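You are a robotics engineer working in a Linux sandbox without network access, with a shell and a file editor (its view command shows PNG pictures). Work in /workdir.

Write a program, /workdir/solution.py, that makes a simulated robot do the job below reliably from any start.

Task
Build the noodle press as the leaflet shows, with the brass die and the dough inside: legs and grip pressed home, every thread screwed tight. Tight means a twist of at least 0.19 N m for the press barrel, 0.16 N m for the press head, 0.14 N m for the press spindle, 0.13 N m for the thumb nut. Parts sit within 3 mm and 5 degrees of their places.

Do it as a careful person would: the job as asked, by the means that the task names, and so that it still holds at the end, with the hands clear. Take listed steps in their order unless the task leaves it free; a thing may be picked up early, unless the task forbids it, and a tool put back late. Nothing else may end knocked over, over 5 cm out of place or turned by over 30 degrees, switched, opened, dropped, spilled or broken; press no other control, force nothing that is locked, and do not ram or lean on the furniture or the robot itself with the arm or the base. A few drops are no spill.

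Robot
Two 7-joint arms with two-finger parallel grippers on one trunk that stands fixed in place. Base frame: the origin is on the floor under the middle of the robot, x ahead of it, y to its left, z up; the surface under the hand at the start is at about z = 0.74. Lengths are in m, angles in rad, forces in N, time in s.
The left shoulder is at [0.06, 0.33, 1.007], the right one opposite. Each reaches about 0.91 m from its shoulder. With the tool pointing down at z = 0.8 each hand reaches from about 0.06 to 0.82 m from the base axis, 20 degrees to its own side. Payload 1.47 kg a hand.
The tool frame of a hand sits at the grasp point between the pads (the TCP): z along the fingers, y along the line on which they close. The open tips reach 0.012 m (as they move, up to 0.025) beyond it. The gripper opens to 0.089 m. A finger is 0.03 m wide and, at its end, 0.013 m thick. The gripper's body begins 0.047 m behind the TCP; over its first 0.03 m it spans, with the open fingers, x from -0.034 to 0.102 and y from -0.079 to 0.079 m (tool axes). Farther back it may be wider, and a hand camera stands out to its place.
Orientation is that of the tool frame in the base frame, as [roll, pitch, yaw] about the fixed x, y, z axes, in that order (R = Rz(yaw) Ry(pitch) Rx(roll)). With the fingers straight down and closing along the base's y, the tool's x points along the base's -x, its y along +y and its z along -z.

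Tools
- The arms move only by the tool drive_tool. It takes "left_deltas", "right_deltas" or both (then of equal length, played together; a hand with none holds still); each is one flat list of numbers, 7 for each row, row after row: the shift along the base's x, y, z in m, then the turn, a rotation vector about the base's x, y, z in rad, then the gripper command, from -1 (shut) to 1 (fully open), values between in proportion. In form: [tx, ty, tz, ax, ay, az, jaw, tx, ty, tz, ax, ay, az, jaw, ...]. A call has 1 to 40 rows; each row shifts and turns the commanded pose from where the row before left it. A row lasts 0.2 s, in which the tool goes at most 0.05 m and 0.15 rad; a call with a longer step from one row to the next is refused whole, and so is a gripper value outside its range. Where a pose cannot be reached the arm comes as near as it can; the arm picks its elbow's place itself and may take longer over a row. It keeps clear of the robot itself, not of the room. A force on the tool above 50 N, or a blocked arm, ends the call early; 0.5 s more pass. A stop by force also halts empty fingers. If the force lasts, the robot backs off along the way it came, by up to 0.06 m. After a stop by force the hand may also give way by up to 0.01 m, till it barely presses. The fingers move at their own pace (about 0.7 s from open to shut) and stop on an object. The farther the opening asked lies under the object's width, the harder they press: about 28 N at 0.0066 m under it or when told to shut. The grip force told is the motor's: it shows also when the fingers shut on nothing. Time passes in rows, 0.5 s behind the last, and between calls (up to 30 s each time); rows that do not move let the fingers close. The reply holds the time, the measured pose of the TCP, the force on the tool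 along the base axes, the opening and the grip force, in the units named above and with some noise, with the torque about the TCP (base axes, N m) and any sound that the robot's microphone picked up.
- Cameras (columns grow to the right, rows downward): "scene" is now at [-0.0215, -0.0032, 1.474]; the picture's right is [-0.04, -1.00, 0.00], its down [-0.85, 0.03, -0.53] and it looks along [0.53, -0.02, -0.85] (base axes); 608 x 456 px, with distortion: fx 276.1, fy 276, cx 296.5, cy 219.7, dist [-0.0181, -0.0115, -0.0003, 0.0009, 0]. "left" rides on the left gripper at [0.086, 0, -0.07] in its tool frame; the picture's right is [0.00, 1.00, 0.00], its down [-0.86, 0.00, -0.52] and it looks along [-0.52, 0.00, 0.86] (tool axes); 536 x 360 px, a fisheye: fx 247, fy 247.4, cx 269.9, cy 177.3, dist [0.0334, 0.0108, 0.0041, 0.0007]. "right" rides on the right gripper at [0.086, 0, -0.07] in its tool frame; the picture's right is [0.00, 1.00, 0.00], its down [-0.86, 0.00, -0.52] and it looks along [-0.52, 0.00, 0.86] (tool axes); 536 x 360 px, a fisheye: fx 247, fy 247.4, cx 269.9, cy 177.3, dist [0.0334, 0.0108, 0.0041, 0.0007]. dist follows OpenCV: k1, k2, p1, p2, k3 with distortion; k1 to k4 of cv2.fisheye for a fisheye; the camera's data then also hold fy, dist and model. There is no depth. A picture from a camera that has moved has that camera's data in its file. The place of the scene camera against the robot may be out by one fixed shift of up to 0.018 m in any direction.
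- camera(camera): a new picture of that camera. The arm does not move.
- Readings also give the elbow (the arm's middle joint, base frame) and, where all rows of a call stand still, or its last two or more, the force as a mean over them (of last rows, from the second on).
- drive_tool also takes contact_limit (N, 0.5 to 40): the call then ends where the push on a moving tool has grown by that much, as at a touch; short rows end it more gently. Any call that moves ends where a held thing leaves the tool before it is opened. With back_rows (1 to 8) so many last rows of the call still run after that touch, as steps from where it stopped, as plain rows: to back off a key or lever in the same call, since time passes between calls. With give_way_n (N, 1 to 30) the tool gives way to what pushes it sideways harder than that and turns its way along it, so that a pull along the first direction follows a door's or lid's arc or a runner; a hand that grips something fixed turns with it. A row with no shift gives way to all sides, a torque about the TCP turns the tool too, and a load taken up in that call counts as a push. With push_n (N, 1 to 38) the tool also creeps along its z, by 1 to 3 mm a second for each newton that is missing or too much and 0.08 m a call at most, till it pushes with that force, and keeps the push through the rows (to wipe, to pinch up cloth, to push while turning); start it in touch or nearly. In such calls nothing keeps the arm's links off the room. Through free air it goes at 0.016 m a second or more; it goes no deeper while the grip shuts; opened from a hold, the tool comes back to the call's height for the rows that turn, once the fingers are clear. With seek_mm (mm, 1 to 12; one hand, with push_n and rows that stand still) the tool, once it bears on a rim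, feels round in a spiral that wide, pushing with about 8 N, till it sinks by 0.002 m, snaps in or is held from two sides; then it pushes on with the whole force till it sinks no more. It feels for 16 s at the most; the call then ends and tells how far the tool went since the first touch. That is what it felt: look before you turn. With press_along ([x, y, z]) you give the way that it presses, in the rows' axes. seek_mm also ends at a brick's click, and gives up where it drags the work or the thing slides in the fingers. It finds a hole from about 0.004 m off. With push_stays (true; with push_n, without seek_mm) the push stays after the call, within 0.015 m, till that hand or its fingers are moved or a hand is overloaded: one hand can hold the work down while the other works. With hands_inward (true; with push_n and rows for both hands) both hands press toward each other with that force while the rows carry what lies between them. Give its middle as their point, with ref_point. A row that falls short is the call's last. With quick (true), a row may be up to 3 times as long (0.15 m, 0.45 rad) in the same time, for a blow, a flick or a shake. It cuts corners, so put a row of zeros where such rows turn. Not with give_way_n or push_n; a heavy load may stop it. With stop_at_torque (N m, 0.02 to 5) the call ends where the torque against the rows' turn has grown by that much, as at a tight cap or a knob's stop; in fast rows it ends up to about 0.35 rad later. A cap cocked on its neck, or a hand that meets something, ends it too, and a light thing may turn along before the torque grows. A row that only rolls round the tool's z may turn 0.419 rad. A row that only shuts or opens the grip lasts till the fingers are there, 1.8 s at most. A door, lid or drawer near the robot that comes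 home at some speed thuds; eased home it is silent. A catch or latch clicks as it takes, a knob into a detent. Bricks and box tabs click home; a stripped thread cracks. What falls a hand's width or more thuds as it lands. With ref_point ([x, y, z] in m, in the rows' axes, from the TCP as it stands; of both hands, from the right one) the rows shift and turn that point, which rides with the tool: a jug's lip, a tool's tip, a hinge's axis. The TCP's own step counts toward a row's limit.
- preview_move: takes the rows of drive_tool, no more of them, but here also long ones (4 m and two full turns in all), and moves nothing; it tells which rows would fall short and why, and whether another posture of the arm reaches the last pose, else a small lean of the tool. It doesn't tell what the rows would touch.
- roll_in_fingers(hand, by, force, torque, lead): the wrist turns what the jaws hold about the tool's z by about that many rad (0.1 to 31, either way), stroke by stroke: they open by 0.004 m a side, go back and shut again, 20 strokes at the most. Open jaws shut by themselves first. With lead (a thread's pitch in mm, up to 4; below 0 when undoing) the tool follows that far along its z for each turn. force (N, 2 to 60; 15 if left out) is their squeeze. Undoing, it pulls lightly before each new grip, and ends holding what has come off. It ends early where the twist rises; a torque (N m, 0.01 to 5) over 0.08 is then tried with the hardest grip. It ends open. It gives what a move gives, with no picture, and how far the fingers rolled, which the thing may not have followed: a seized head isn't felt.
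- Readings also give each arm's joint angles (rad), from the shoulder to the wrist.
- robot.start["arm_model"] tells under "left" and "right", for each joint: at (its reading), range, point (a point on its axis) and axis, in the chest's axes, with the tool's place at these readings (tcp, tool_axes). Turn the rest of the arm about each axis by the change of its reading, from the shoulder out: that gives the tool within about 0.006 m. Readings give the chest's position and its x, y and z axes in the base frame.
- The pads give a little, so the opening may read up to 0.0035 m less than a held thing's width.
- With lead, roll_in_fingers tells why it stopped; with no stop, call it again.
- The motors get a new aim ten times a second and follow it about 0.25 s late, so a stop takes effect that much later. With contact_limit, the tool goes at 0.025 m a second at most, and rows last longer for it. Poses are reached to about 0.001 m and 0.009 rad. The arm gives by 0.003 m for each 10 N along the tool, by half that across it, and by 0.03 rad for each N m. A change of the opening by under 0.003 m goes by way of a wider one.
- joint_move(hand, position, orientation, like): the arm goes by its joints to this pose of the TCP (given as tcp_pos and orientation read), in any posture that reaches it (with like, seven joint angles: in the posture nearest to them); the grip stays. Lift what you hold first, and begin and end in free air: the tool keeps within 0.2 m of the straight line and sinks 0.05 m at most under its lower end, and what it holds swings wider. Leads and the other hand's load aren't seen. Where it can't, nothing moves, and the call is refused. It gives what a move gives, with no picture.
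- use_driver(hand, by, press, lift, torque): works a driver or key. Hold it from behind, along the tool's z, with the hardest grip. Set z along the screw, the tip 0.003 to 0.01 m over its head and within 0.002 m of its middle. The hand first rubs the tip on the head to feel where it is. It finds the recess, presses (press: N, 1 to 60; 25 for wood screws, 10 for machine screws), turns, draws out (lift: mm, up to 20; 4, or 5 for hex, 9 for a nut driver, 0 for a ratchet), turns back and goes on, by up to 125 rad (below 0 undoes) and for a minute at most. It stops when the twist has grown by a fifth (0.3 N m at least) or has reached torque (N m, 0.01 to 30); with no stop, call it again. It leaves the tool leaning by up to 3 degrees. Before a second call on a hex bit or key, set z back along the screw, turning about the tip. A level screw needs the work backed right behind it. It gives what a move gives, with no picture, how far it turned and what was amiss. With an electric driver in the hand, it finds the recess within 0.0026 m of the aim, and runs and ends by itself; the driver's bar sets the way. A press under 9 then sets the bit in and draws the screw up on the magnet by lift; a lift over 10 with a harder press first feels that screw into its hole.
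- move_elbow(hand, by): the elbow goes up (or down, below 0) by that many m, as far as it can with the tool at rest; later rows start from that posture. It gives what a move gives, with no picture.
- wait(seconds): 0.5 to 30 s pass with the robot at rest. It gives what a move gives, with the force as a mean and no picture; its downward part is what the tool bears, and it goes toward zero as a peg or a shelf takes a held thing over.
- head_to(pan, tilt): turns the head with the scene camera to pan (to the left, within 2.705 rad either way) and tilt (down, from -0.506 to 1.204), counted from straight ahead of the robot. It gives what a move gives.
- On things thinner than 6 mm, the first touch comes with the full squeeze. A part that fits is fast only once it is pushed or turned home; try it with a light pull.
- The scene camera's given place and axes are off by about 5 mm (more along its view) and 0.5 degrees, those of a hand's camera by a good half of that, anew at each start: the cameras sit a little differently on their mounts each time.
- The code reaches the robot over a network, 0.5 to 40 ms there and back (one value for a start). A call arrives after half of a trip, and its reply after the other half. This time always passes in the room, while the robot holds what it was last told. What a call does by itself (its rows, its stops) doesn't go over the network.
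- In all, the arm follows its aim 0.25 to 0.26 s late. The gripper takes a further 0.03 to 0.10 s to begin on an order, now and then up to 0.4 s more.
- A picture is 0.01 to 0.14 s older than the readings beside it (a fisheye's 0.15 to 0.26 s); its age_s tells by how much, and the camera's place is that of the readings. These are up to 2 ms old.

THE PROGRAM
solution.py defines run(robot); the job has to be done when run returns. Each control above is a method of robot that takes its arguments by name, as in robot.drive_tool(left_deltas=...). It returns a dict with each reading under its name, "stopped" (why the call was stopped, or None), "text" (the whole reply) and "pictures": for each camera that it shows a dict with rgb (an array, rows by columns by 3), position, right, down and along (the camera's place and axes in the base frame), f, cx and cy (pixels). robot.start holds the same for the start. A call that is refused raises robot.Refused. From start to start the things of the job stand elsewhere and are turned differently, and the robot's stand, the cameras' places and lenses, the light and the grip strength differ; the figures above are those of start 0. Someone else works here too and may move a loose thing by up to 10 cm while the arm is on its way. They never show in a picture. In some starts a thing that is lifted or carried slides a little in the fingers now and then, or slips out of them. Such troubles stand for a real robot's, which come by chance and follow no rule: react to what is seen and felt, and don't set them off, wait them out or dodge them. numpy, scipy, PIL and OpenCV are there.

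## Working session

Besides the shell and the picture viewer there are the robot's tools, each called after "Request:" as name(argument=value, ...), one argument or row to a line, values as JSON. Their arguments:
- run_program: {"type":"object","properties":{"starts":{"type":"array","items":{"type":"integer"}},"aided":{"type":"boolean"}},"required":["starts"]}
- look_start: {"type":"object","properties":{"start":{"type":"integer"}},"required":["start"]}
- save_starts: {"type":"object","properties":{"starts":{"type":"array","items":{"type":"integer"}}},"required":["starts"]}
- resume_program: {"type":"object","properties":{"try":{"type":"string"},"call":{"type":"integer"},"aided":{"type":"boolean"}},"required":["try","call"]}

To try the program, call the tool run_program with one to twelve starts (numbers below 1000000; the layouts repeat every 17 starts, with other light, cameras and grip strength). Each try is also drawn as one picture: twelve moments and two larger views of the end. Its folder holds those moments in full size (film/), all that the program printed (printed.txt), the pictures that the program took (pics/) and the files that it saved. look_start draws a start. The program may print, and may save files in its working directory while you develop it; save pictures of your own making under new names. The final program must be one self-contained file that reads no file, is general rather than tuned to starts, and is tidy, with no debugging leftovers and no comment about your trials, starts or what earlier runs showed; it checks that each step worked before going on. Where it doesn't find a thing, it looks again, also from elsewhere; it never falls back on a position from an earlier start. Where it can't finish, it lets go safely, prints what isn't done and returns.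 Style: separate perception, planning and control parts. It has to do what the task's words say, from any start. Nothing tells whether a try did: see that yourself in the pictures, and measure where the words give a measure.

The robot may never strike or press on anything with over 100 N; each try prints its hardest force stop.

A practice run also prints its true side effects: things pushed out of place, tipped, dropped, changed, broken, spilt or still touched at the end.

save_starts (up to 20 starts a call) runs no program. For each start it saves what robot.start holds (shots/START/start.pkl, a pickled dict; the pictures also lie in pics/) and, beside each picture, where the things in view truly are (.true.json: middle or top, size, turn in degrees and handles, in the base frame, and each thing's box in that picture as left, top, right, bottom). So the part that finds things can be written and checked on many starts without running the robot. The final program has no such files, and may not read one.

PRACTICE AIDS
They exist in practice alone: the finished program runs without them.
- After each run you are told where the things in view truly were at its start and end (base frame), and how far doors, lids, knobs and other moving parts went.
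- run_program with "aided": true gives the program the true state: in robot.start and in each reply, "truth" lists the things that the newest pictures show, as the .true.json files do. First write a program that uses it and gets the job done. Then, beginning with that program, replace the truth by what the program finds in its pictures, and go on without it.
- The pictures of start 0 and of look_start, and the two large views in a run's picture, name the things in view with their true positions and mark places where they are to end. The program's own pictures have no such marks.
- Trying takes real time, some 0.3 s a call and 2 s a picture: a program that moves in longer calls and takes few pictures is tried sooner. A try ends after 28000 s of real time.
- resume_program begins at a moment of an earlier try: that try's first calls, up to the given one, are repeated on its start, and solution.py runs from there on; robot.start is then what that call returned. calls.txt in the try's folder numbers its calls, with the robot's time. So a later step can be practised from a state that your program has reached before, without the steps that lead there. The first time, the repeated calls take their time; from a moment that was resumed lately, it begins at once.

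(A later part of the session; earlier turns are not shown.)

Request:
run_program(
  starts=[241,242,243,244,245,246,247,248,249,250,251,252],
)

```text
start 241: the program ran to its end; ended at 1116 s after 366 calls; force stops 0; side effects: none; picture: runs/037_start241/film.png
truly, at the start (base frame, m): press base middle [0.38, 0.02, 0.763], turned -90.0 degrees; noodle dish middle [0.353, 0.394, 0.763], turned 77.0 degrees; three-armed collar middle [0.396, 0.219, 0.758], turned -162.0 degrees; brass die middle [0.421, -0.27, 0.759], turned 38.0 degrees; rice dough middle [0.412, -0.34, 0.77], turned -105.0 degrees; piston middle [0.319, -0.408, 0.764], turned 147.0 degrees; crank middle [0.271, -0.315, 0.764], turned -26.0 degrees; press leg middle [0.53, 0.4, 0.81], turned -90.0 degrees; press leg middle [0.53, 0.33, 0.81], turned -90.0 degrees; press leg middle [0.53, 0.26, 0.81], turned -90.0 degrees; press barrel middle [0.538, 0.037, 0.787], turned 166.0 degrees; press head middle [0.516, -0.271, 0.767], turned -23.0 degrees; press spindle middle [0.616, 0.325, 0.786], turned -81.0 degrees; thumb nut middle [0.297, -0.236, 0.758], turned 39.0 degrees; wooden grip middle [0.449, -0.43, 0.75], turned 167.0 degrees; steel die middle [0.375, -0.135, 0.759], turned -90.0 degrees
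truly, at the end (base frame, m): press base middle [0.38, 0.02, 0.763], turned -90.0 degrees; noodle dish middle [0.38, 0.022, 0.773], turned -29.0 degrees; three-armed collar middle [0.371, 0.005, 0.845], turned 149.0 degrees; crank middle [0.355, 0.036, 1.003], turned 146.0 degrees; press leg middle [0.452, 0.02, 0.807], turned -180.0 degrees; press leg middle [0.344, 0.083, 0.807], turned -179.0 degrees; press leg middle [0.344, -0.042, 0.807], turned -135.0 degrees; press barrel middle [0.38, 0.02, 0.882], turned 149.0 degrees; press head middle [0.38, 0.02, 0.927], turned 15.0 degrees; press spindle middle [0.38, 0.02, 0.963], turned -122.0 degrees; thumb nut middle [0.38, 0.02, 1.007], turned 55.0 degrees; wooden grip middle [0.328, 0.054, 1.016], turned -23.0 degrees; orange t-shirt middle [0.338, 0.612, 0.778]; wooden block middle [0.53, 0.295, 0.765], turned -90.0 degrees; steel die middle [0.375, -0.135, 0.759], turned -90.0 degrees; blue plastic basin middle [0.445, 0.607, 0.765], turned -90.0 degrees
The noodle press is built.

start 242: the program ran to its end; ended at 1121 s after 365 calls; force stops 0; side effects: none; picture: runs/037_start242/film.png
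truly, at the start (base frame, m): press base middle [0.48, 0.02, 0.763], turned -90.0 degrees; noodle dish middle [0.389, 0.368, 0.763], turned -78.0 degrees; three-armed collar middle [0.448, 0.21, 0.758], turned -90.0 degrees; brass die middle [0.651, -0.248, 0.759], turned -127.0 degrees; rice dough middle [0.365, -0.406, 0.77], turned -106.0 degrees; piston middle [0.324, -0.343, 0.761], turned 173.0 degrees; crank middle [0.348, -0.021, 0.764], turned 103.0 degrees; press leg middle [0.63, 0.4, 0.81], turned -90.0 degrees; press leg middle [0.63, 0.33, 0.81], turned -90.0 degrees; press leg middle [0.63, 0.26, 0.81], turned -90.0 degrees; press barrel middle [0.318, -0.215, 0.784], turned -4.0 degrees; press head middle [0.546, -0.35, 0.767], turned -180.0 degrees; press spindle middle [0.313, 0.276, 0.786], turned -168.0 degrees; thumb nut middle [0.604, -0.438, 0.748], turned -168.0 degrees; wooden grip middle [0.456, -0.396, 0.766], turned -77.0 degrees; steel die middle [0.475, -0.135, 0.759], turned -90.0 degrees
truly, at the end (base frame, m): press base middle [0.48, 0.02, 0.763], turned -90.0 degrees; noodle dish middle [0.481, 0.022, 0.773], turned -161.0 degrees; three-armed collar middle [0.498, 0.02, 0.845], turned -90.0 degrees; crank middle [0.453, 0.03, 1.003], turned 158.0 degrees; press leg middle [0.444, 0.083, 0.807], turned -165.0 degrees; press leg middle [0.444, -0.042, 0.807], turned -136.0 degrees; press leg middle [0.552, 0.02, 0.807], turned -75.0 degrees; press barrel middle [0.48, 0.02, 0.882], turned -4.0 degrees; press head middle [0.48, 0.02, 0.927], turned -144.0 degrees; press spindle middle [0.48, 0.02, 0.963], turned 160.0 degrees; thumb nut middle [0.48, 0.02, 1.007], turned -62.0 degrees; wooden grip middle [0.423, 0.042, 1.016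], turned -10.0 degrees; orange t-shirt middle [0.438, 0.612, 0.778]
The noodle press is built.

start 243: the program ran to its end; ended at 1065 s after 337 calls; force stops 0; side effects: none; picture: runs/037_start243/film.png
truly, at the start (base frame, m): press base middle [0.53, 0.02, 0.763], turned -90.0 degrees; noodle dish middle [0.48, 0.37, 0.763], turned -90.0 degrees; three-armed collar middle [0.498, 0.21, 0.758], turned -90.0 degrees; brass die middle [0.415, -0.396, 0.759], turned 83.0 degrees; rice dough middle [0.589, -0.189, 0.77], turned -93.0 degrees; piston middle [0.528, -0.215, 0.764], turned -173.0 degrees; crank middle [0.526, -0.29, 0.764], turned -23.0 degrees; press leg middle [0.68, 0.4, 0.81], turned -90.0 degrees; press leg middle [0.68, 0.33, 0.81], turned -90.0 degrees; press leg middle [0.68, 0.26, 0.81], turned -90.0 degrees; press barrel middle [0.694, -0.307, 0.787], turned 68.0 degrees; press head middle [0.709, 0.086, 0.767], turned -2.0 degrees; press spindle middle [0.582, 0.331, 0.796], turned 26.0 degrees; thumb nut middle [0.607, -0.42, 0.75], turned -18.0 degrees; wooden grip middle [0.677, -0.376, 0.766], turned -68.0 degrees; orange t-shirt middle [0.488, 0.612, 0.778]
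truly, at the end (base frame, m): press base middle [0.53, 0.02, 0.763], turned -90.0 degrees; noodle dish middle [0.531, 0.02, 0.773], turned -165.0 degrees; three-armed collar middle [0.548, 0.02, 0.845], turned -91.0 degrees; crank middle [0.502, 0.026, 1.003], turned 168.0 degrees; press leg middle [0.494, -0.042, 0.807], turned -135.0 degrees; press leg middle [0.494, 0.083, 0.807], turned -165.0 degrees; press leg middle [0.602, 0.02, 0.807], turned -75.0 degrees; press barrel middle [0.53, 0.02, 0.882], turned -10.0 degrees; press head middle [0.53, 0.02, 0.927], turned -25.0 degrees; press spindle middle [0.53, 0.02, 0.963], turned -10.0 degrees; thumb nut middle [0.53, 0.02, 1.007], turned -4.0 degrees; wooden grip middle [0.47, 0.032, 1.016], turned -20.0 degrees; orange t-shirt middle [0.488, 0.612, 0.778]
The noodle press is built.

start 244: the program ran to its end; ended at 1209 s after 388 calls; force stops 0; side effects: none; picture: runs/037_start244/film.png
truly, at the start (base frame, m): press base middle [0.507, 0.105, 0.763], turned -173.0 degrees; noodle dish middle [0.381, 0.48, 0.763], turned -130.0 degrees; three-armed collar middle [0.448, 0.31, 0.758], turned -90.0 degrees; brass die middle [0.527, -0.32, 0.756], turned 118.0 degrees; rice dough middle [0.548, -0.109, 0.77], turned -109.0 degrees; piston middle [0.395, -0.194, 0.764], turned -156.0 degrees; crank middle [0.332, 0.076, 0.764], turned 41.0 degrees; press leg middle [0.63, 0.5, 0.81], turned -90.0 degrees; press leg middle [0.63, 0.43, 0.81], turned -90.0 degrees; press leg middle [0.63, 0.36, 0.81], turned -90.0 degrees; press barrel middle [0.62, -0.05, 0.787], turned -90.0 degrees; press head middle [0.615, -0.257, 0.767], turned -26.0 degrees; press spindle middle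 [0.35, 0.208, 0.796], turned 134.0 degrees; thumb nut middle [0.325, -0.207, 0.751], turned -147.0 degrees; wooden grip middle [0.356, -0.288, 0.766], turned 41.0 degrees; steel die middle [0.475, -0.035, 0.759], turned -90.0 degrees
truly, at the end (base frame, m): press base middle [0.507, 0.105, 0.763], turned -173.0 degrees; noodle dish middle [0.506, 0.106, 0.773], turned 163.0 degrees; three-armed collar middle [0.51, 0.087, 0.845], turned -173.0 degrees; crank middle [0.488, 0.127, 1.003], turned 130.0 degrees; press leg middle [0.516, 0.034, 0.807], turned -143.0 degrees; press leg middle [0.564, 0.149, 0.807], turned -157.0 degrees; press leg middle [0.441, 0.133, 0.807], turned -107.0 degrees; press barrel middle [0.507, 0.105, 0.882], turned 130.0 degrees; press head middle [0.507, 0.105, 0.927], turned 6.0 degrees; press spindle middle [0.507, 0.105, 0.963], turned 131.0 degrees; thumb nut middle [0.507, 0.105, 1.007], turned 81.0 degrees; wooden grip middle [0.468, 0.152, 1.016], turned 81.0 degrees
Fitting the head: the head slipped out of the fingers.
Fitting the thumb nut: the right arm does not get there.
The noodle press is built.

start 245: the program ran to its end; ended at 1241 s after 428 calls; force stops 0; side effects: none; picture: runs/037_start245/film.png
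truly, at the start (base frame, m): press base middle [0.348, 0.007, 0.763], turned -179.0 degrees; noodle dish middle [0.34, 0.392, 0.763], turned -73.0 degrees; three-armed collar middle [0.378, 0.219, 0.758], turned 147.0 degrees; brass die middle [0.521, -0.372, 0.759], turned -66.0 degrees; rice dough middle [0.294, -0.255, 0.77], turned 87.0 degrees; piston middle [0.486, -0.175, 0.764], turned -77.0 degrees; crank middle [0.312, -0.152, 0.764], turned 94.0 degrees; press leg middle [0.53, 0.4, 0.81], turned -90.0 degrees; press leg middle [0.53, 0.33, 0.81], turned -90.0 degrees; press leg middle [0.53, 0.26, 0.81], turned -90.0 degrees; press barrel middle [0.551, -0.017, 0.787], turned 152.0 degrees; press head middle [0.294, -0.399, 0.767], turned -135.0 degrees; press spindle middle [0.594, 0.082, 0.786], turned 178.0 degrees; thumb nut middle [0.434, -0.3, 0.758], turned 42.0 degrees; wooden grip middle [0.492, -0.433, 0.757], turned 97.0 degrees; steel die middle [0.375, -0.135, 0.759], turned -90.0 degrees
truly, at the end (base frame, m): press base middle [0.348, 0.007, 0.763], turned -179.0 degrees; noodle dish middle [0.348, 0.006, 0.773], turned -148.0 degrees; three-armed collar middle [0.333, 0.016, 0.845], turned 60.0 degrees; crank middle [0.319, 0.012, 1.003], turned 170.0 degrees; press leg middle [0.349, -0.065, 0.807], turned -164.0 degrees; press leg middle [0.285, 0.042, 0.807], turned 166.0 degrees; press leg middle [0.41, 0.044, 0.807], turned -90.0 degrees; press barrel middle [0.348, 0.007, 0.882], turned 167.0 degrees; press head middle [0.348, 0.007, 0.927], turned -76.0 degrees; press spindle middle [0.348, 0.007, 0.963], turned 171.0 degrees; thumb nut middle [0.348, 0.007, 1.007], turned 56.0 degrees; wooden grip middle [0.287, 0.018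, 1.016], turned -122.0 degrees; orange t-shirt middle [0.338, 0.612, 0.778]; wooden block middle [0.53, 0.295, 0.765], turned -90.0 degrees; steel die middle [0.375, -0.135, 0.759], turned -90.0 degrees
Fitting the collar: the collar slipped out of the fingers.
Fitting the piston: the piston slipped out of the fingers.
Fitting the piston: the piston slipped out of the fingers.
The noodle press is built.

start 246: the program ran to its end; ended at 1097 s after 337 calls; force stops 0; side effects: none; picture: runs/037_start246/film.png
truly, at the start (base frame, m): press base middle [0.48, 0.07, 0.763], turned -90.0 degrees; noodle dish middle [0.381, 0.455, 0.763], turned -89.0 degrees; three-armed collar middle [0.475, 0.283, 0.758], turned -70.0 degrees; brass die middle [0.656, -0.077, 0.759], turned -98.0 degrees; rice dough middle [0.653, -0.342, 0.77], turned 96.0 degrees; piston middle [0.585, -0.098, 0.764], turned -19.0 degrees; crank middle [0.321, -0.216, 0.76], turned -111.0 degrees; press leg middle [0.63, 0.45, 0.81], turned -90.0 degrees; press leg middle [0.63, 0.38, 0.81], turned -90.0 degrees; press leg middle [0.63, 0.31, 0.81], turned -90.0 degrees; press barrel middle [0.384, -0.112, 0.787], turned 69.0 degrees; press head middle [0.498, -0.196, 0.767], turned -93.0 degrees; press spindle middle [0.669, 0.023, 0.796], turned 47.0 degrees; thumb nut middle [0.446, -0.38, 0.748], turned -16.0 degrees; wooden grip middle [0.626, -0.201, 0.766], turned 131.0 degrees; steel die middle [0.475, -0.085, 0.759], turned -90.0 degrees
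truly, at the end (base frame, m): press base middle [0.48, 0.07, 0.763], turned -90.0 degrees; noodle dish middle [0.481, 0.069, 0.773], turned 166.0 degrees; three-armed collar middle [0.498, 0.07, 0.845], turned -90.0 degrees; crank middle [0.463, 0.046, 1.003], turned -127.0 degrees; press leg middle [0.444, 0.008, 0.807], turned -150.0 degrees; press leg middle [0.552, 0.07, 0.807], turned -165.0 degrees; press leg middle [0.444, 0.132, 0.807], turned -120.0 degrees; press barrel middle [0.48, 0.07, 0.882], turned -27.0 degrees; press head middle [0.48, 0.07, 0.927], turned -69.0 degrees; press spindle middle [0.48, 0.07, 0.963], turned 54.0 degrees; thumb nut middle [0.48, 0.07, 1.007], turned 92.0 degrees; wooden grip middle [0.443, 0.02, 1.016], turned 153.0 degrees
The noodle press is built.

start 247: the program ran to its end; ended at 1131 s after 367 calls; force stops 0; side effects: none; picture: runs/037_start247/film.png
truly, at the start (base frame, m): press base middle [0.53, 0.12, 0.763], turned -90.0 degrees; noodle dish middle [0.48, 0.47, 0.763], turned -90.0 degrees; three-armed collar middle [0.551, 0.308, 0.758], turned 12.0 degrees; brass die middle [0.674, -0.092, 0.759], turned -120.0 degrees; rice dough middle [0.734, -0.332, 0.76], turned 96.0 degrees; piston middle [0.429, -0.198, 0.764], turned 71.0 degrees; crank middle [0.37, -0.106, 0.76], turned -111.0 degrees; press leg middle [0.68, 0.5, 0.81], turned -90.0 degrees; press leg middle [0.68, 0.43, 0.81], turned -90.0 degrees; press leg middle [0.68, 0.36, 0.81], turned -90.0 degrees; press barrel middle [0.701, 0.148, 0.787], turned 50.0 degrees; press head middle [0.515, -0.308, 0.767], turned -69.0 degrees; press spindle middle [0.63, 0.519, 0.796], turned -164.0 degrees; thumb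 nut middle [0.586, -0.252, 0.758], turned -53.0 degrees; wooden grip middle [0.411, -0.015, 0.766], turned 128.0 degrees; steel die middle [0.525, -0.035, 0.759], turned -90.0 degrees
truly, at the end (base frame, m): press base middle [0.53, 0.12, 0.763], turned -90.0 degrees; noodle dish middle [0.531, 0.12, 0.773], turned -89.0 degrees; three-armed collar middle [0.521, 0.137, 0.845], turned 30.0 degrees; crank middle [0.51, 0.099, 1.003], turned -133.0 degrees; press leg middle [0.602, 0.12, 0.807], turned -119.0 degrees; press leg middle [0.494, 0.183, 0.807], turned -150.0 degrees; press leg middle [0.494, 0.058, 0.807], turned -120.0 degrees; press barrel middle [0.53, 0.121, 0.882], turned 36.0 degrees; press head middle [0.53, 0.121, 0.927], turned -25.0 degrees; press spindle middle [0.53, 0.121, 0.963], turned 139.0 degrees; thumb nut middle [0.53, 0.121, 1.007], turned -47.0 degrees; wooden grip middle [0.488, 0.075, 1.016], turned 149.0 degrees
The noodle press is built.

start 248: the program ran to its end; ended at 1042 s after 335 calls; force stops 0; side effects: none; picture: runs/037_start248/film.png
truly, at the start (base frame, m): press base middle [0.469, 0.025, 0.763], turned 177.0 degrees; noodle dish middle [0.338, 0.372, 0.763], turned 89.0 degrees; three-armed collar middle [0.398, 0.21, 0.758], turned -90.0 degrees; brass die middle [0.326, -0.109, 0.759], turned 156.0 degrees; rice dough middle [0.495, -0.181, 0.77], turned -116.0 degrees; piston middle [0.594, -0.421, 0.761], turned -169.0 degrees; crank middle [0.604, 0.021, 0.764], turned -93.0 degrees; press leg middle [0.58, 0.4, 0.81], turned -90.0 degrees; press leg middle [0.58, 0.33, 0.81], turned -90.0 degrees; press leg middle [0.58, 0.26, 0.81], turned -90.0 degrees; press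 barrel middle [0.578, -0.127, 0.787], turned -85.0 degrees; press head middle [0.576, -0.234, 0.767], turned -112.0 degrees; press spindle middle [0.652, 0.168, 0.786], turned -46.0 degrees; thumb nut middle [0.262, -0.052, 0.748], turned -80.0 degrees; wooden grip middle [0.294, -0.323, 0.767], turned -59.0 degrees; steel die middle [0.425, -0.135, 0.759], turned -90.0 degrees
truly, at the end (base frame, m): press base middle [0.469, 0.025, 0.763], turned 177.0 degrees; noodle dish middle [0.468, 0.024, 0.773], turned 10.0 degrees; three-armed collar middle [0.485, 0.033, 0.845], turned -63.0 degrees; crank middle [0.442, 0.011, 1.003], turned -153.0 degrees; press leg middle [0.465, -0.047, 0.807], turned -153.0 degrees; press leg middle [0.533, 0.058, 0.807], turned -168.0 degrees; press leg middle [0.409, 0.064, 0.807], turned -108.0 degrees; press barrel middle [0.468, 0.025, 0.882], turned -57.0 degrees; press head middle [0.468, 0.025, 0.927], turned -84.0 degrees; press spindle middle [0.468, 0.025, 0.963], turned -62.0 degrees; thumb nut middle [0.468, 0.025, 1.007], turned -68.0 degrees; wooden grip middle [0.413, -0.003, 1.016], turned -18.0 degrees; orange t-shirt middle [0.389, 0.612, 0.778]; wooden block middle [0.58, 0.295, 0.765], turned -90.0 degrees; steel die middle [0.425, -0.135, 0.759], turned -90.0 degrees
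The noodle press is built.

start 249: the program ran to its end; ended at 1131 s after 366 calls; force stops 0; side effects: none; picture: runs/037_start249/film.png
truly, at the start (base frame, m): press base middle [0.351, -0.036, 0.763], turned 84.0 degrees; noodle dish middle [0.345, 0.322, 0.763], turned 36.0 degrees; three-armed collar middle [0.366, 0.156, 0.758], turned 9.0 degrees; brass die middle [0.335, -0.442, 0.759], turned 1.0 degrees; rice dough middle [0.344, -0.342, 0.77], turned 4.0 degrees; piston middle [0.479, -0.396, 0.764], turned -147.0 degrees; crank middle [0.295, -0.263, 0.764], turned 7.0 degrees; press leg middle [0.58, 0.35, 0.81], turned -90.0 degrees; press leg middle [0.58, 0.28, 0.81], turned -90.0 degrees; press leg middle [0.58, 0.21, 0.81], turned -90.0 degrees; press barrel middle [0.516, -0.178, 0.787], turned 71.0 degrees; press head middle [0.573, -0.399, 0.767], turned 140.0 degrees; press spindle middle [0.617, 0.128, 0.796], turned 20.0 degrees; thumb nut middle [0.276, -0.185, 0.752], turned 42.0 degrees; wooden grip middle [0.498, -0.296, 0.766], turned 78.0 degrees; steel die middle [0.425, -0.185, 0.759], turned -90.0 degrees
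truly, at the end (base frame, m): press base middle [0.351, -0.036, 0.763], turned 83.0 degrees; noodle dish middle [0.35, -0.037, 0.773], turned -15.0 degrees; three-armed collar middle [0.362, -0.021, 0.845], turned -37.0 degrees; crank middle [0.324, -0.024, 1.003], turned 156.0 degrees; press leg middle [0.279, -0.027, 0.807], turned 173.0 degrees; press leg middle [0.379, -0.102, 0.807], turned -142.0 degrees; press leg middle [0.394, 0.022, 0.807], turned -82.0 degrees; press barrel middle [0.351, -0.035, 0.882], turned 94.0 degrees; press head middle [0.351, -0.035, 0.927], turned -155.0 degrees; press spindle middle [0.351, -0.035, 0.963], turned -23.0 degrees; thumb nut middle [0.351, -0.035, 1.007], turned 60.0 degrees; wooden grip middle [0.294, -0.011, 1.016], turned 129.0 degrees; orange t-shirt middle [0.388, 0.562, 0.778]; steel die middle [0.425, -0.185, 0.759], turned -90.0 degrees; blue plastic basin middle [0.495, 0.557, 0.765], turned -90.0 degrees
The noodle press is built.

start 250: the program ran to its end; ended at 1101 s after 339 calls; force stops 0; side effects: none; picture: runs/037_start250/film.png
truly, at the start (base frame, m): press base middle [0.476, 0.017, 0.763], turned -90.0 degrees; noodle dish middle [0.439, 0.386, 0.763], turned 101.0 degrees; three-armed collar middle [0.436, 0.216, 0.758], turned -100.0 degrees; brass die middle [0.365, -0.262, 0.759], turned 124.0 degrees; rice dough middle [0.517, -0.411, 0.77], turned 116.0 degrees; piston middle [0.545, -0.246, 0.764], turned 107.0 degrees; crank middle [0.403, -0.135, 0.764], turned -99.0 degrees; press leg middle [0.622, 0.398, 0.81], turned -90.0 degrees; press leg middle [0.623, 0.328, 0.81], turned -90.0 degrees; press leg middle [0.624, 0.258, 0.81], turned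 -90.0 degrees; press barrel middle [0.57, -0.159, 0.787], turned -123.0 degrees; press head middle [0.595, -0.332, 0.767], turned -12.0 degrees; press spindle middle [0.71, 0.299, 0.786], turned 48.0 degrees; thumb nut middle [0.322, -0.139, 0.752], turned 113.0 degrees; wooden grip middle [0.444, -0.389, 0.766], turned -145.0 degrees; steel die middle [0.472, -0.138, 0.759], turned -90.0 degrees
truly, at the end (base frame, m): press base middle [0.476, 0.016, 0.763], turned -90.0 degrees; noodle dish middle [0.475, 0.017, 0.773], turned 12.0 degrees; three-armed collar middle [0.494, 0.017, 0.845], turned -89.0 degrees; crank middle [0.45, 0.002, 1.003], turned -152.0 degrees; press leg middle [0.439, 0.079, 0.807], turned -164.0 degrees; press leg middle [0.44, -0.046, 0.807], turned -134.0 degrees; press leg middle [0.548, 0.017, 0.807], turned -74.0 degrees; press barrel middle [0.475, 0.017, 0.882], turned 107.0 degrees; press head middle [0.475, 0.017, 0.927], turned 31.0 degrees; press spindle middle [0.475, 0.016, 0.963], turned 29.0 degrees; thumb nut middle [0.475, 0.016, 1.007], turned -29.0 degrees; wooden grip middle [0.421, -0.013, 1.016], turned -86.0 degrees; orange t-shirt middle [0.438, 0.612, 0.778]
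The noodle press is built.

start 251: the program ran to its end; ended at 1186 s after 383 calls; force stops 0; side effects: none; picture: runs/037_start251/film.png
truly, at the start (base frame, m): press base middle [0.48, -0.03, 0.763], turned -90.0 degrees; noodle dish middle [0.498, 0.336, 0.763], turned 178.0 degrees; three-armed collar middle [0.41, 0.178, 0.758], turned 28.0 degrees; brass die middle [0.41, -0.264, 0.759], turned 92.0 degrees; rice dough middle [0.648, -0.288, 0.77], turned 165.0 degrees; piston middle [0.657, -0.444, 0.764], turned 37.0 degrees; crank middle [0.646, -0.187, 0.764], turned 110.0 degrees; press leg middle [0.63, 0.35, 0.81], turned -90.0 degrees; press leg middle [0.63, 0.28, 0.81], turned -90.0 degrees; press leg middle [0.63, 0.21, 0.81], turned -90.0 degrees; press barrel middle [0.519, -0.481, 0.784], turned -111.0 degrees; press head middle [0.556, -0.202, 0.767], turned -94.0 degrees; press spindle middle [0.699, 0.259, 0.786], turned 176.0 degrees; thumb nut middle [0.467, -0.355, 0.758], turned -169.0 degrees; wooden grip middle [0.319, -0.251, 0.751], turned -92.0 degrees; steel die middle [0.475, -0.185, 0.759], turned -90.0 degrees
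truly, at the end (base frame, m): press base middle [0.48, -0.03, 0.763], turned -90.0 degrees; noodle dish middle [0.479, -0.03, 0.773], turned 88.0 degrees; three-armed collar middle [0.471, -0.014, 0.845], turned 29.0 degrees; crank middle [0.461, -0.052, 1.003], turned -131.0 degrees; press leg middle [0.444, 0.033, 0.807], turned 180.0 degrees; press leg middle [0.444, -0.092, 0.807], turned -135.0 degrees; press leg middle [0.552, -0.03, 0.807], turned -75.0 degrees; press barrel middle [0.48, -0.03, 0.882], turned -52.0 degrees; press head middle [0.48, -0.03, 0.927], turned -71.0 degrees; press spindle middle [0.48, -0.03, 0.963], turned 140.0 degrees; thumb nut middle [0.48, -0.03, 1.007], turned -162.0 degrees; wooden grip middle [0.439, -0.077, 1.016], turned 136.0 degrees; orange t-shirt middle [0.438, 0.562, 0.778]; steel die middle [0.475, -0.185, 0.759], turned -90.0 degrees
The noodle press is built.

start 252: the program ran to its end; ended at 1108 s after 351 calls; force stops 0; side effects: none; picture: runs/037_start252/film.png
truly, at the start (base frame, m): press base middle [0.361, 0.113, 0.763], turned -92.0 degrees; noodle dish middle [0.422, 0.484, 0.763], turned 29.0 degrees; three-armed collar middle [0.398, 0.31, 0.758], turned -90.0 degrees; brass die middle [0.608, 0.099, 0.759], turned 133.0 degrees; rice dough middle [0.357, -0.058, 0.77], turned -23.0 degrees; piston middle [0.461, -0.222, 0.764], turned -63.0 degrees; crank middle [0.292, -0.24, 0.764], turned 139.0 degrees; press leg middle [0.58, 0.5, 0.81], turned -90.0 degrees; press leg middle [0.58, 0.43, 0.81], turned -90.0 degrees; press leg middle [0.58, 0.36, 0.81], turned -90.0 degrees; press barrel middle [0.39, -0.325, 0.785], turned 169.0 degrees; press head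 middle [0.481, -0.323, 0.765], turned -84.0 degrees; press spindle middle [0.664, 0.229, 0.786], turned -17.0 degrees; thumb nut middle [0.596, 0.015, 0.758], turned 133.0 degrees; wooden grip middle [0.491, -0.073, 0.766], turned -168.0 degrees; wooden block middle [0.58, 0.395, 0.765], turned -90.0 degrees
truly, at the end (base frame, m): press base middle [0.361, 0.113, 0.763], turned -92.0 degrees; noodle dish middle [0.361, 0.113, 0.773], turned 27.0 degrees; three-armed collar middle [0.379, 0.112, 0.845], turned -92.0 degrees; crank middle [0.336, 0.129, 1.003], turned 146.0 degrees; press leg middle [0.322, 0.052, 0.807], turned -153.0 degrees; press leg middle [0.328, 0.177, 0.807], turned -167.0 degrees; press leg middle [0.433, 0.11, 0.807], turned -167.0 degrees; press barrel middle [0.361, 0.112, 0.882], turned -103.0 degrees; press head middle [0.361, 0.112, 0.927], turned -4.0 degrees; press spindle middle [0.361, 0.112, 0.963], turned -33.0 degrees; thumb nut middle [0.361, 0.112, 1.007], turned 103.0 degrees; wooden grip middle [0.309, 0.147, 1.016], turned -157.0 degrees; wooden block middle [0.58, 0.395, 0.765], turned -90.0 degrees
The noodle press is built.
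```

View /workdir/runs/037_start245/film.png

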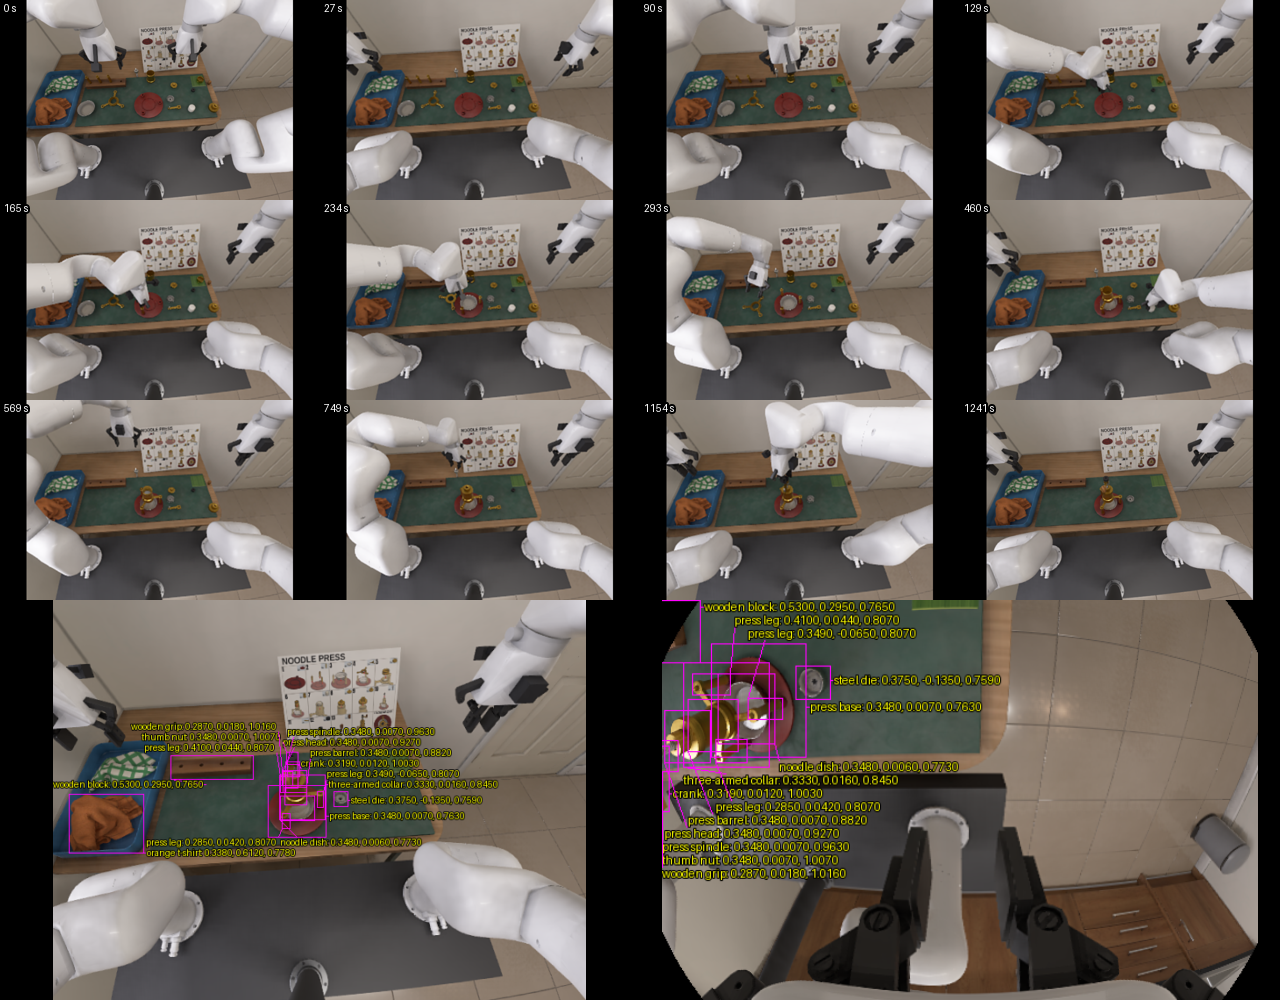

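View /workdir/runs/037_start244/film.png

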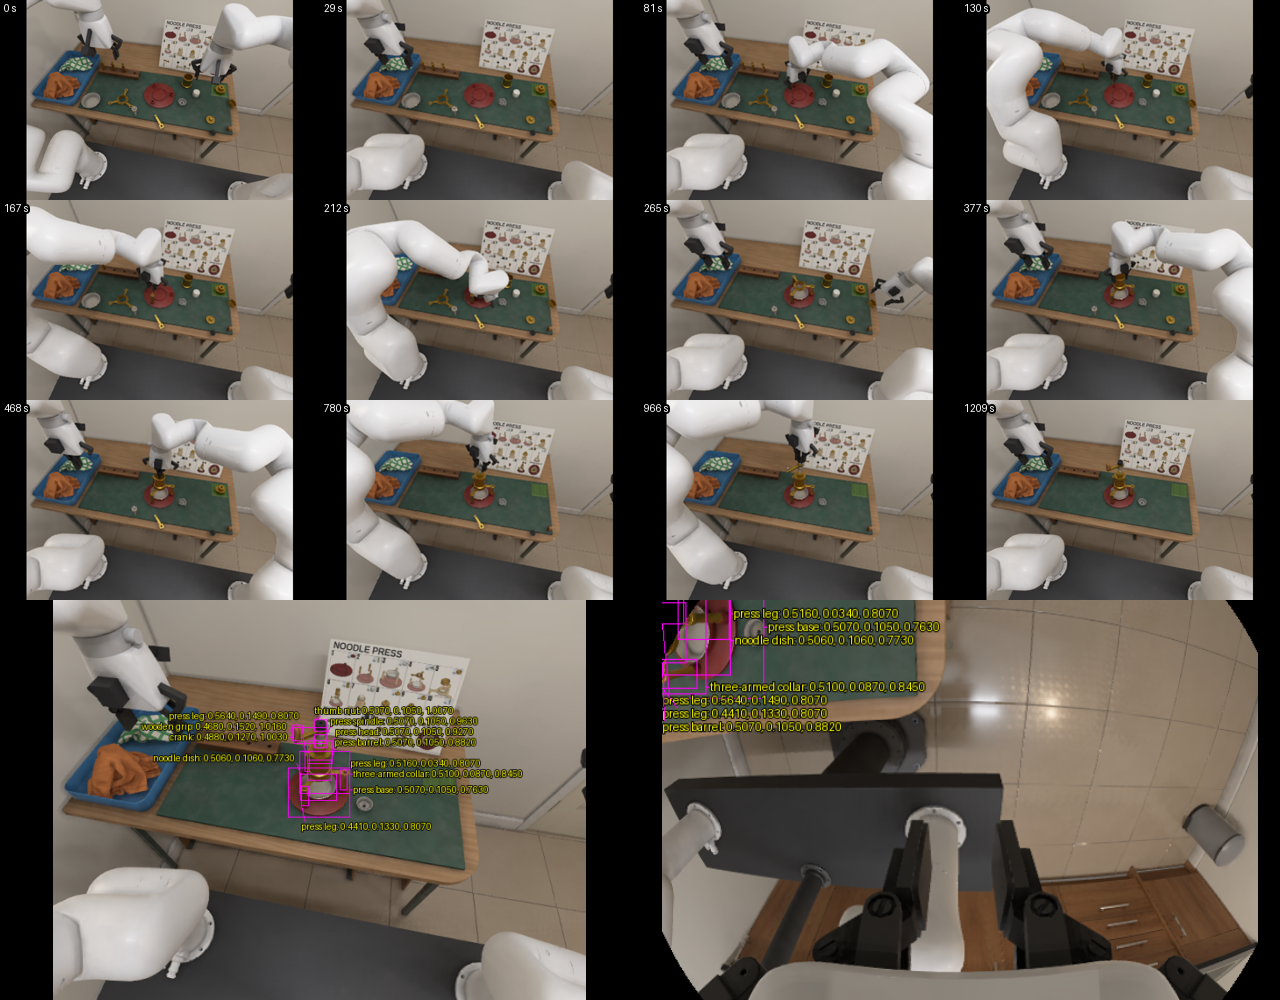

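```bash
cd /workdir; cmp solution.py runs/037_start252/solution.py && echo "same as run"; grep -n roll runs/037_start245/calls.txt | head -30; ls runs/037_start245; grep -n -i -E "open\(|truth|debug|pickle|imwrite|start [0-9]|TODO" solution.py; sed -n '/def roll/,/^    def /p' src/50_arm.py; sed -n '/^STEPS/,/^$/p' src/10_models.py
```

```text
same as run
193:193 436.0 s roll_in_fingers
195:195 448.4 s roll_in_fingers
316:316 710.2 s roll_in_fingers
318:318 722.3 s roll_in_fingers
320:320 735.4 s roll_in_fingers
338:338 816.7 s roll_in_fingers
340:340 866.9 s roll_in_fingers
342:342 923.9 s roll_in_fingers
344:344 936.6 s roll_in_fingers
386:386 1055.0 s roll_in_fingers
388:388 1103.4 s roll_in_fingers
390:390 1153.6 s roll_in_fingers
392:392 1165.8 s roll_in_fingers
394:394 1180.0 s roll_in_fingers
calls.txt
film
film.png
pics
printed.txt
solution.py
    def roll(self, angle, pitch, torque):
        """Turns the load about the tool's axis, stroke by stroke; gives the angle rolled and the reason of a stop."""
        stopped = self.act("roll_in_fingers", hand=self.hand, by=angle, force=20, torque=torque,
                           lead=math.copysign(pitch, angle))
        self.asked = self.opening
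        rolled = re.search(r"fingers rolled: (\S+)", self.link.readings["text"])
        return abs(float(rolled.group(1))) if rolled else 0.0, stopped

    def set_opening(self, width):
STEPS = [
    *[Step(LEG, BASE, (*place, 12), 14, "pressed") for place in LEG_PLACES],
    Step(DISH, BASE, (0, 0, 9.6), 4),
    Step(COLLAR, BASE, (0, 0, 86.5), 15),
    Step(DIE, COLLAR, (0, 0, 7.5), 10),
    Step(BARREL, COLLAR, (0, 0, 8), 18, "screwed", rest=6, pitch=3, twist=0.19),
    Step(DOUGH, BARREL, (0, 0, 3.5), 72, "let in", rest=46),
    Step(PISTON, BARREL, (0, 0, 43.5), 32, "let in", rest=15),
    Step(HEAD, BARREL, (0, 0, 65), 10, "screwed", rest=5, pitch=3, twist=0.16),
    Step(SPINDLE, HEAD, (0, 0, 7), 28.5, "screwed", rest=12, pitch=1.75, twist=0.14),
    Step(CRANK, SPINDLE, (0, 0, 71.5), 21.5),
    Step(NUT, SPINDLE, (0, 0, 82.5), 10.5, "screwed", rest=6.5, pitch=1, twist=0.13),
    Step(GRIP, CRANK, (CRANK_ARM, 0, 11), 18, "pressed"),
]
```

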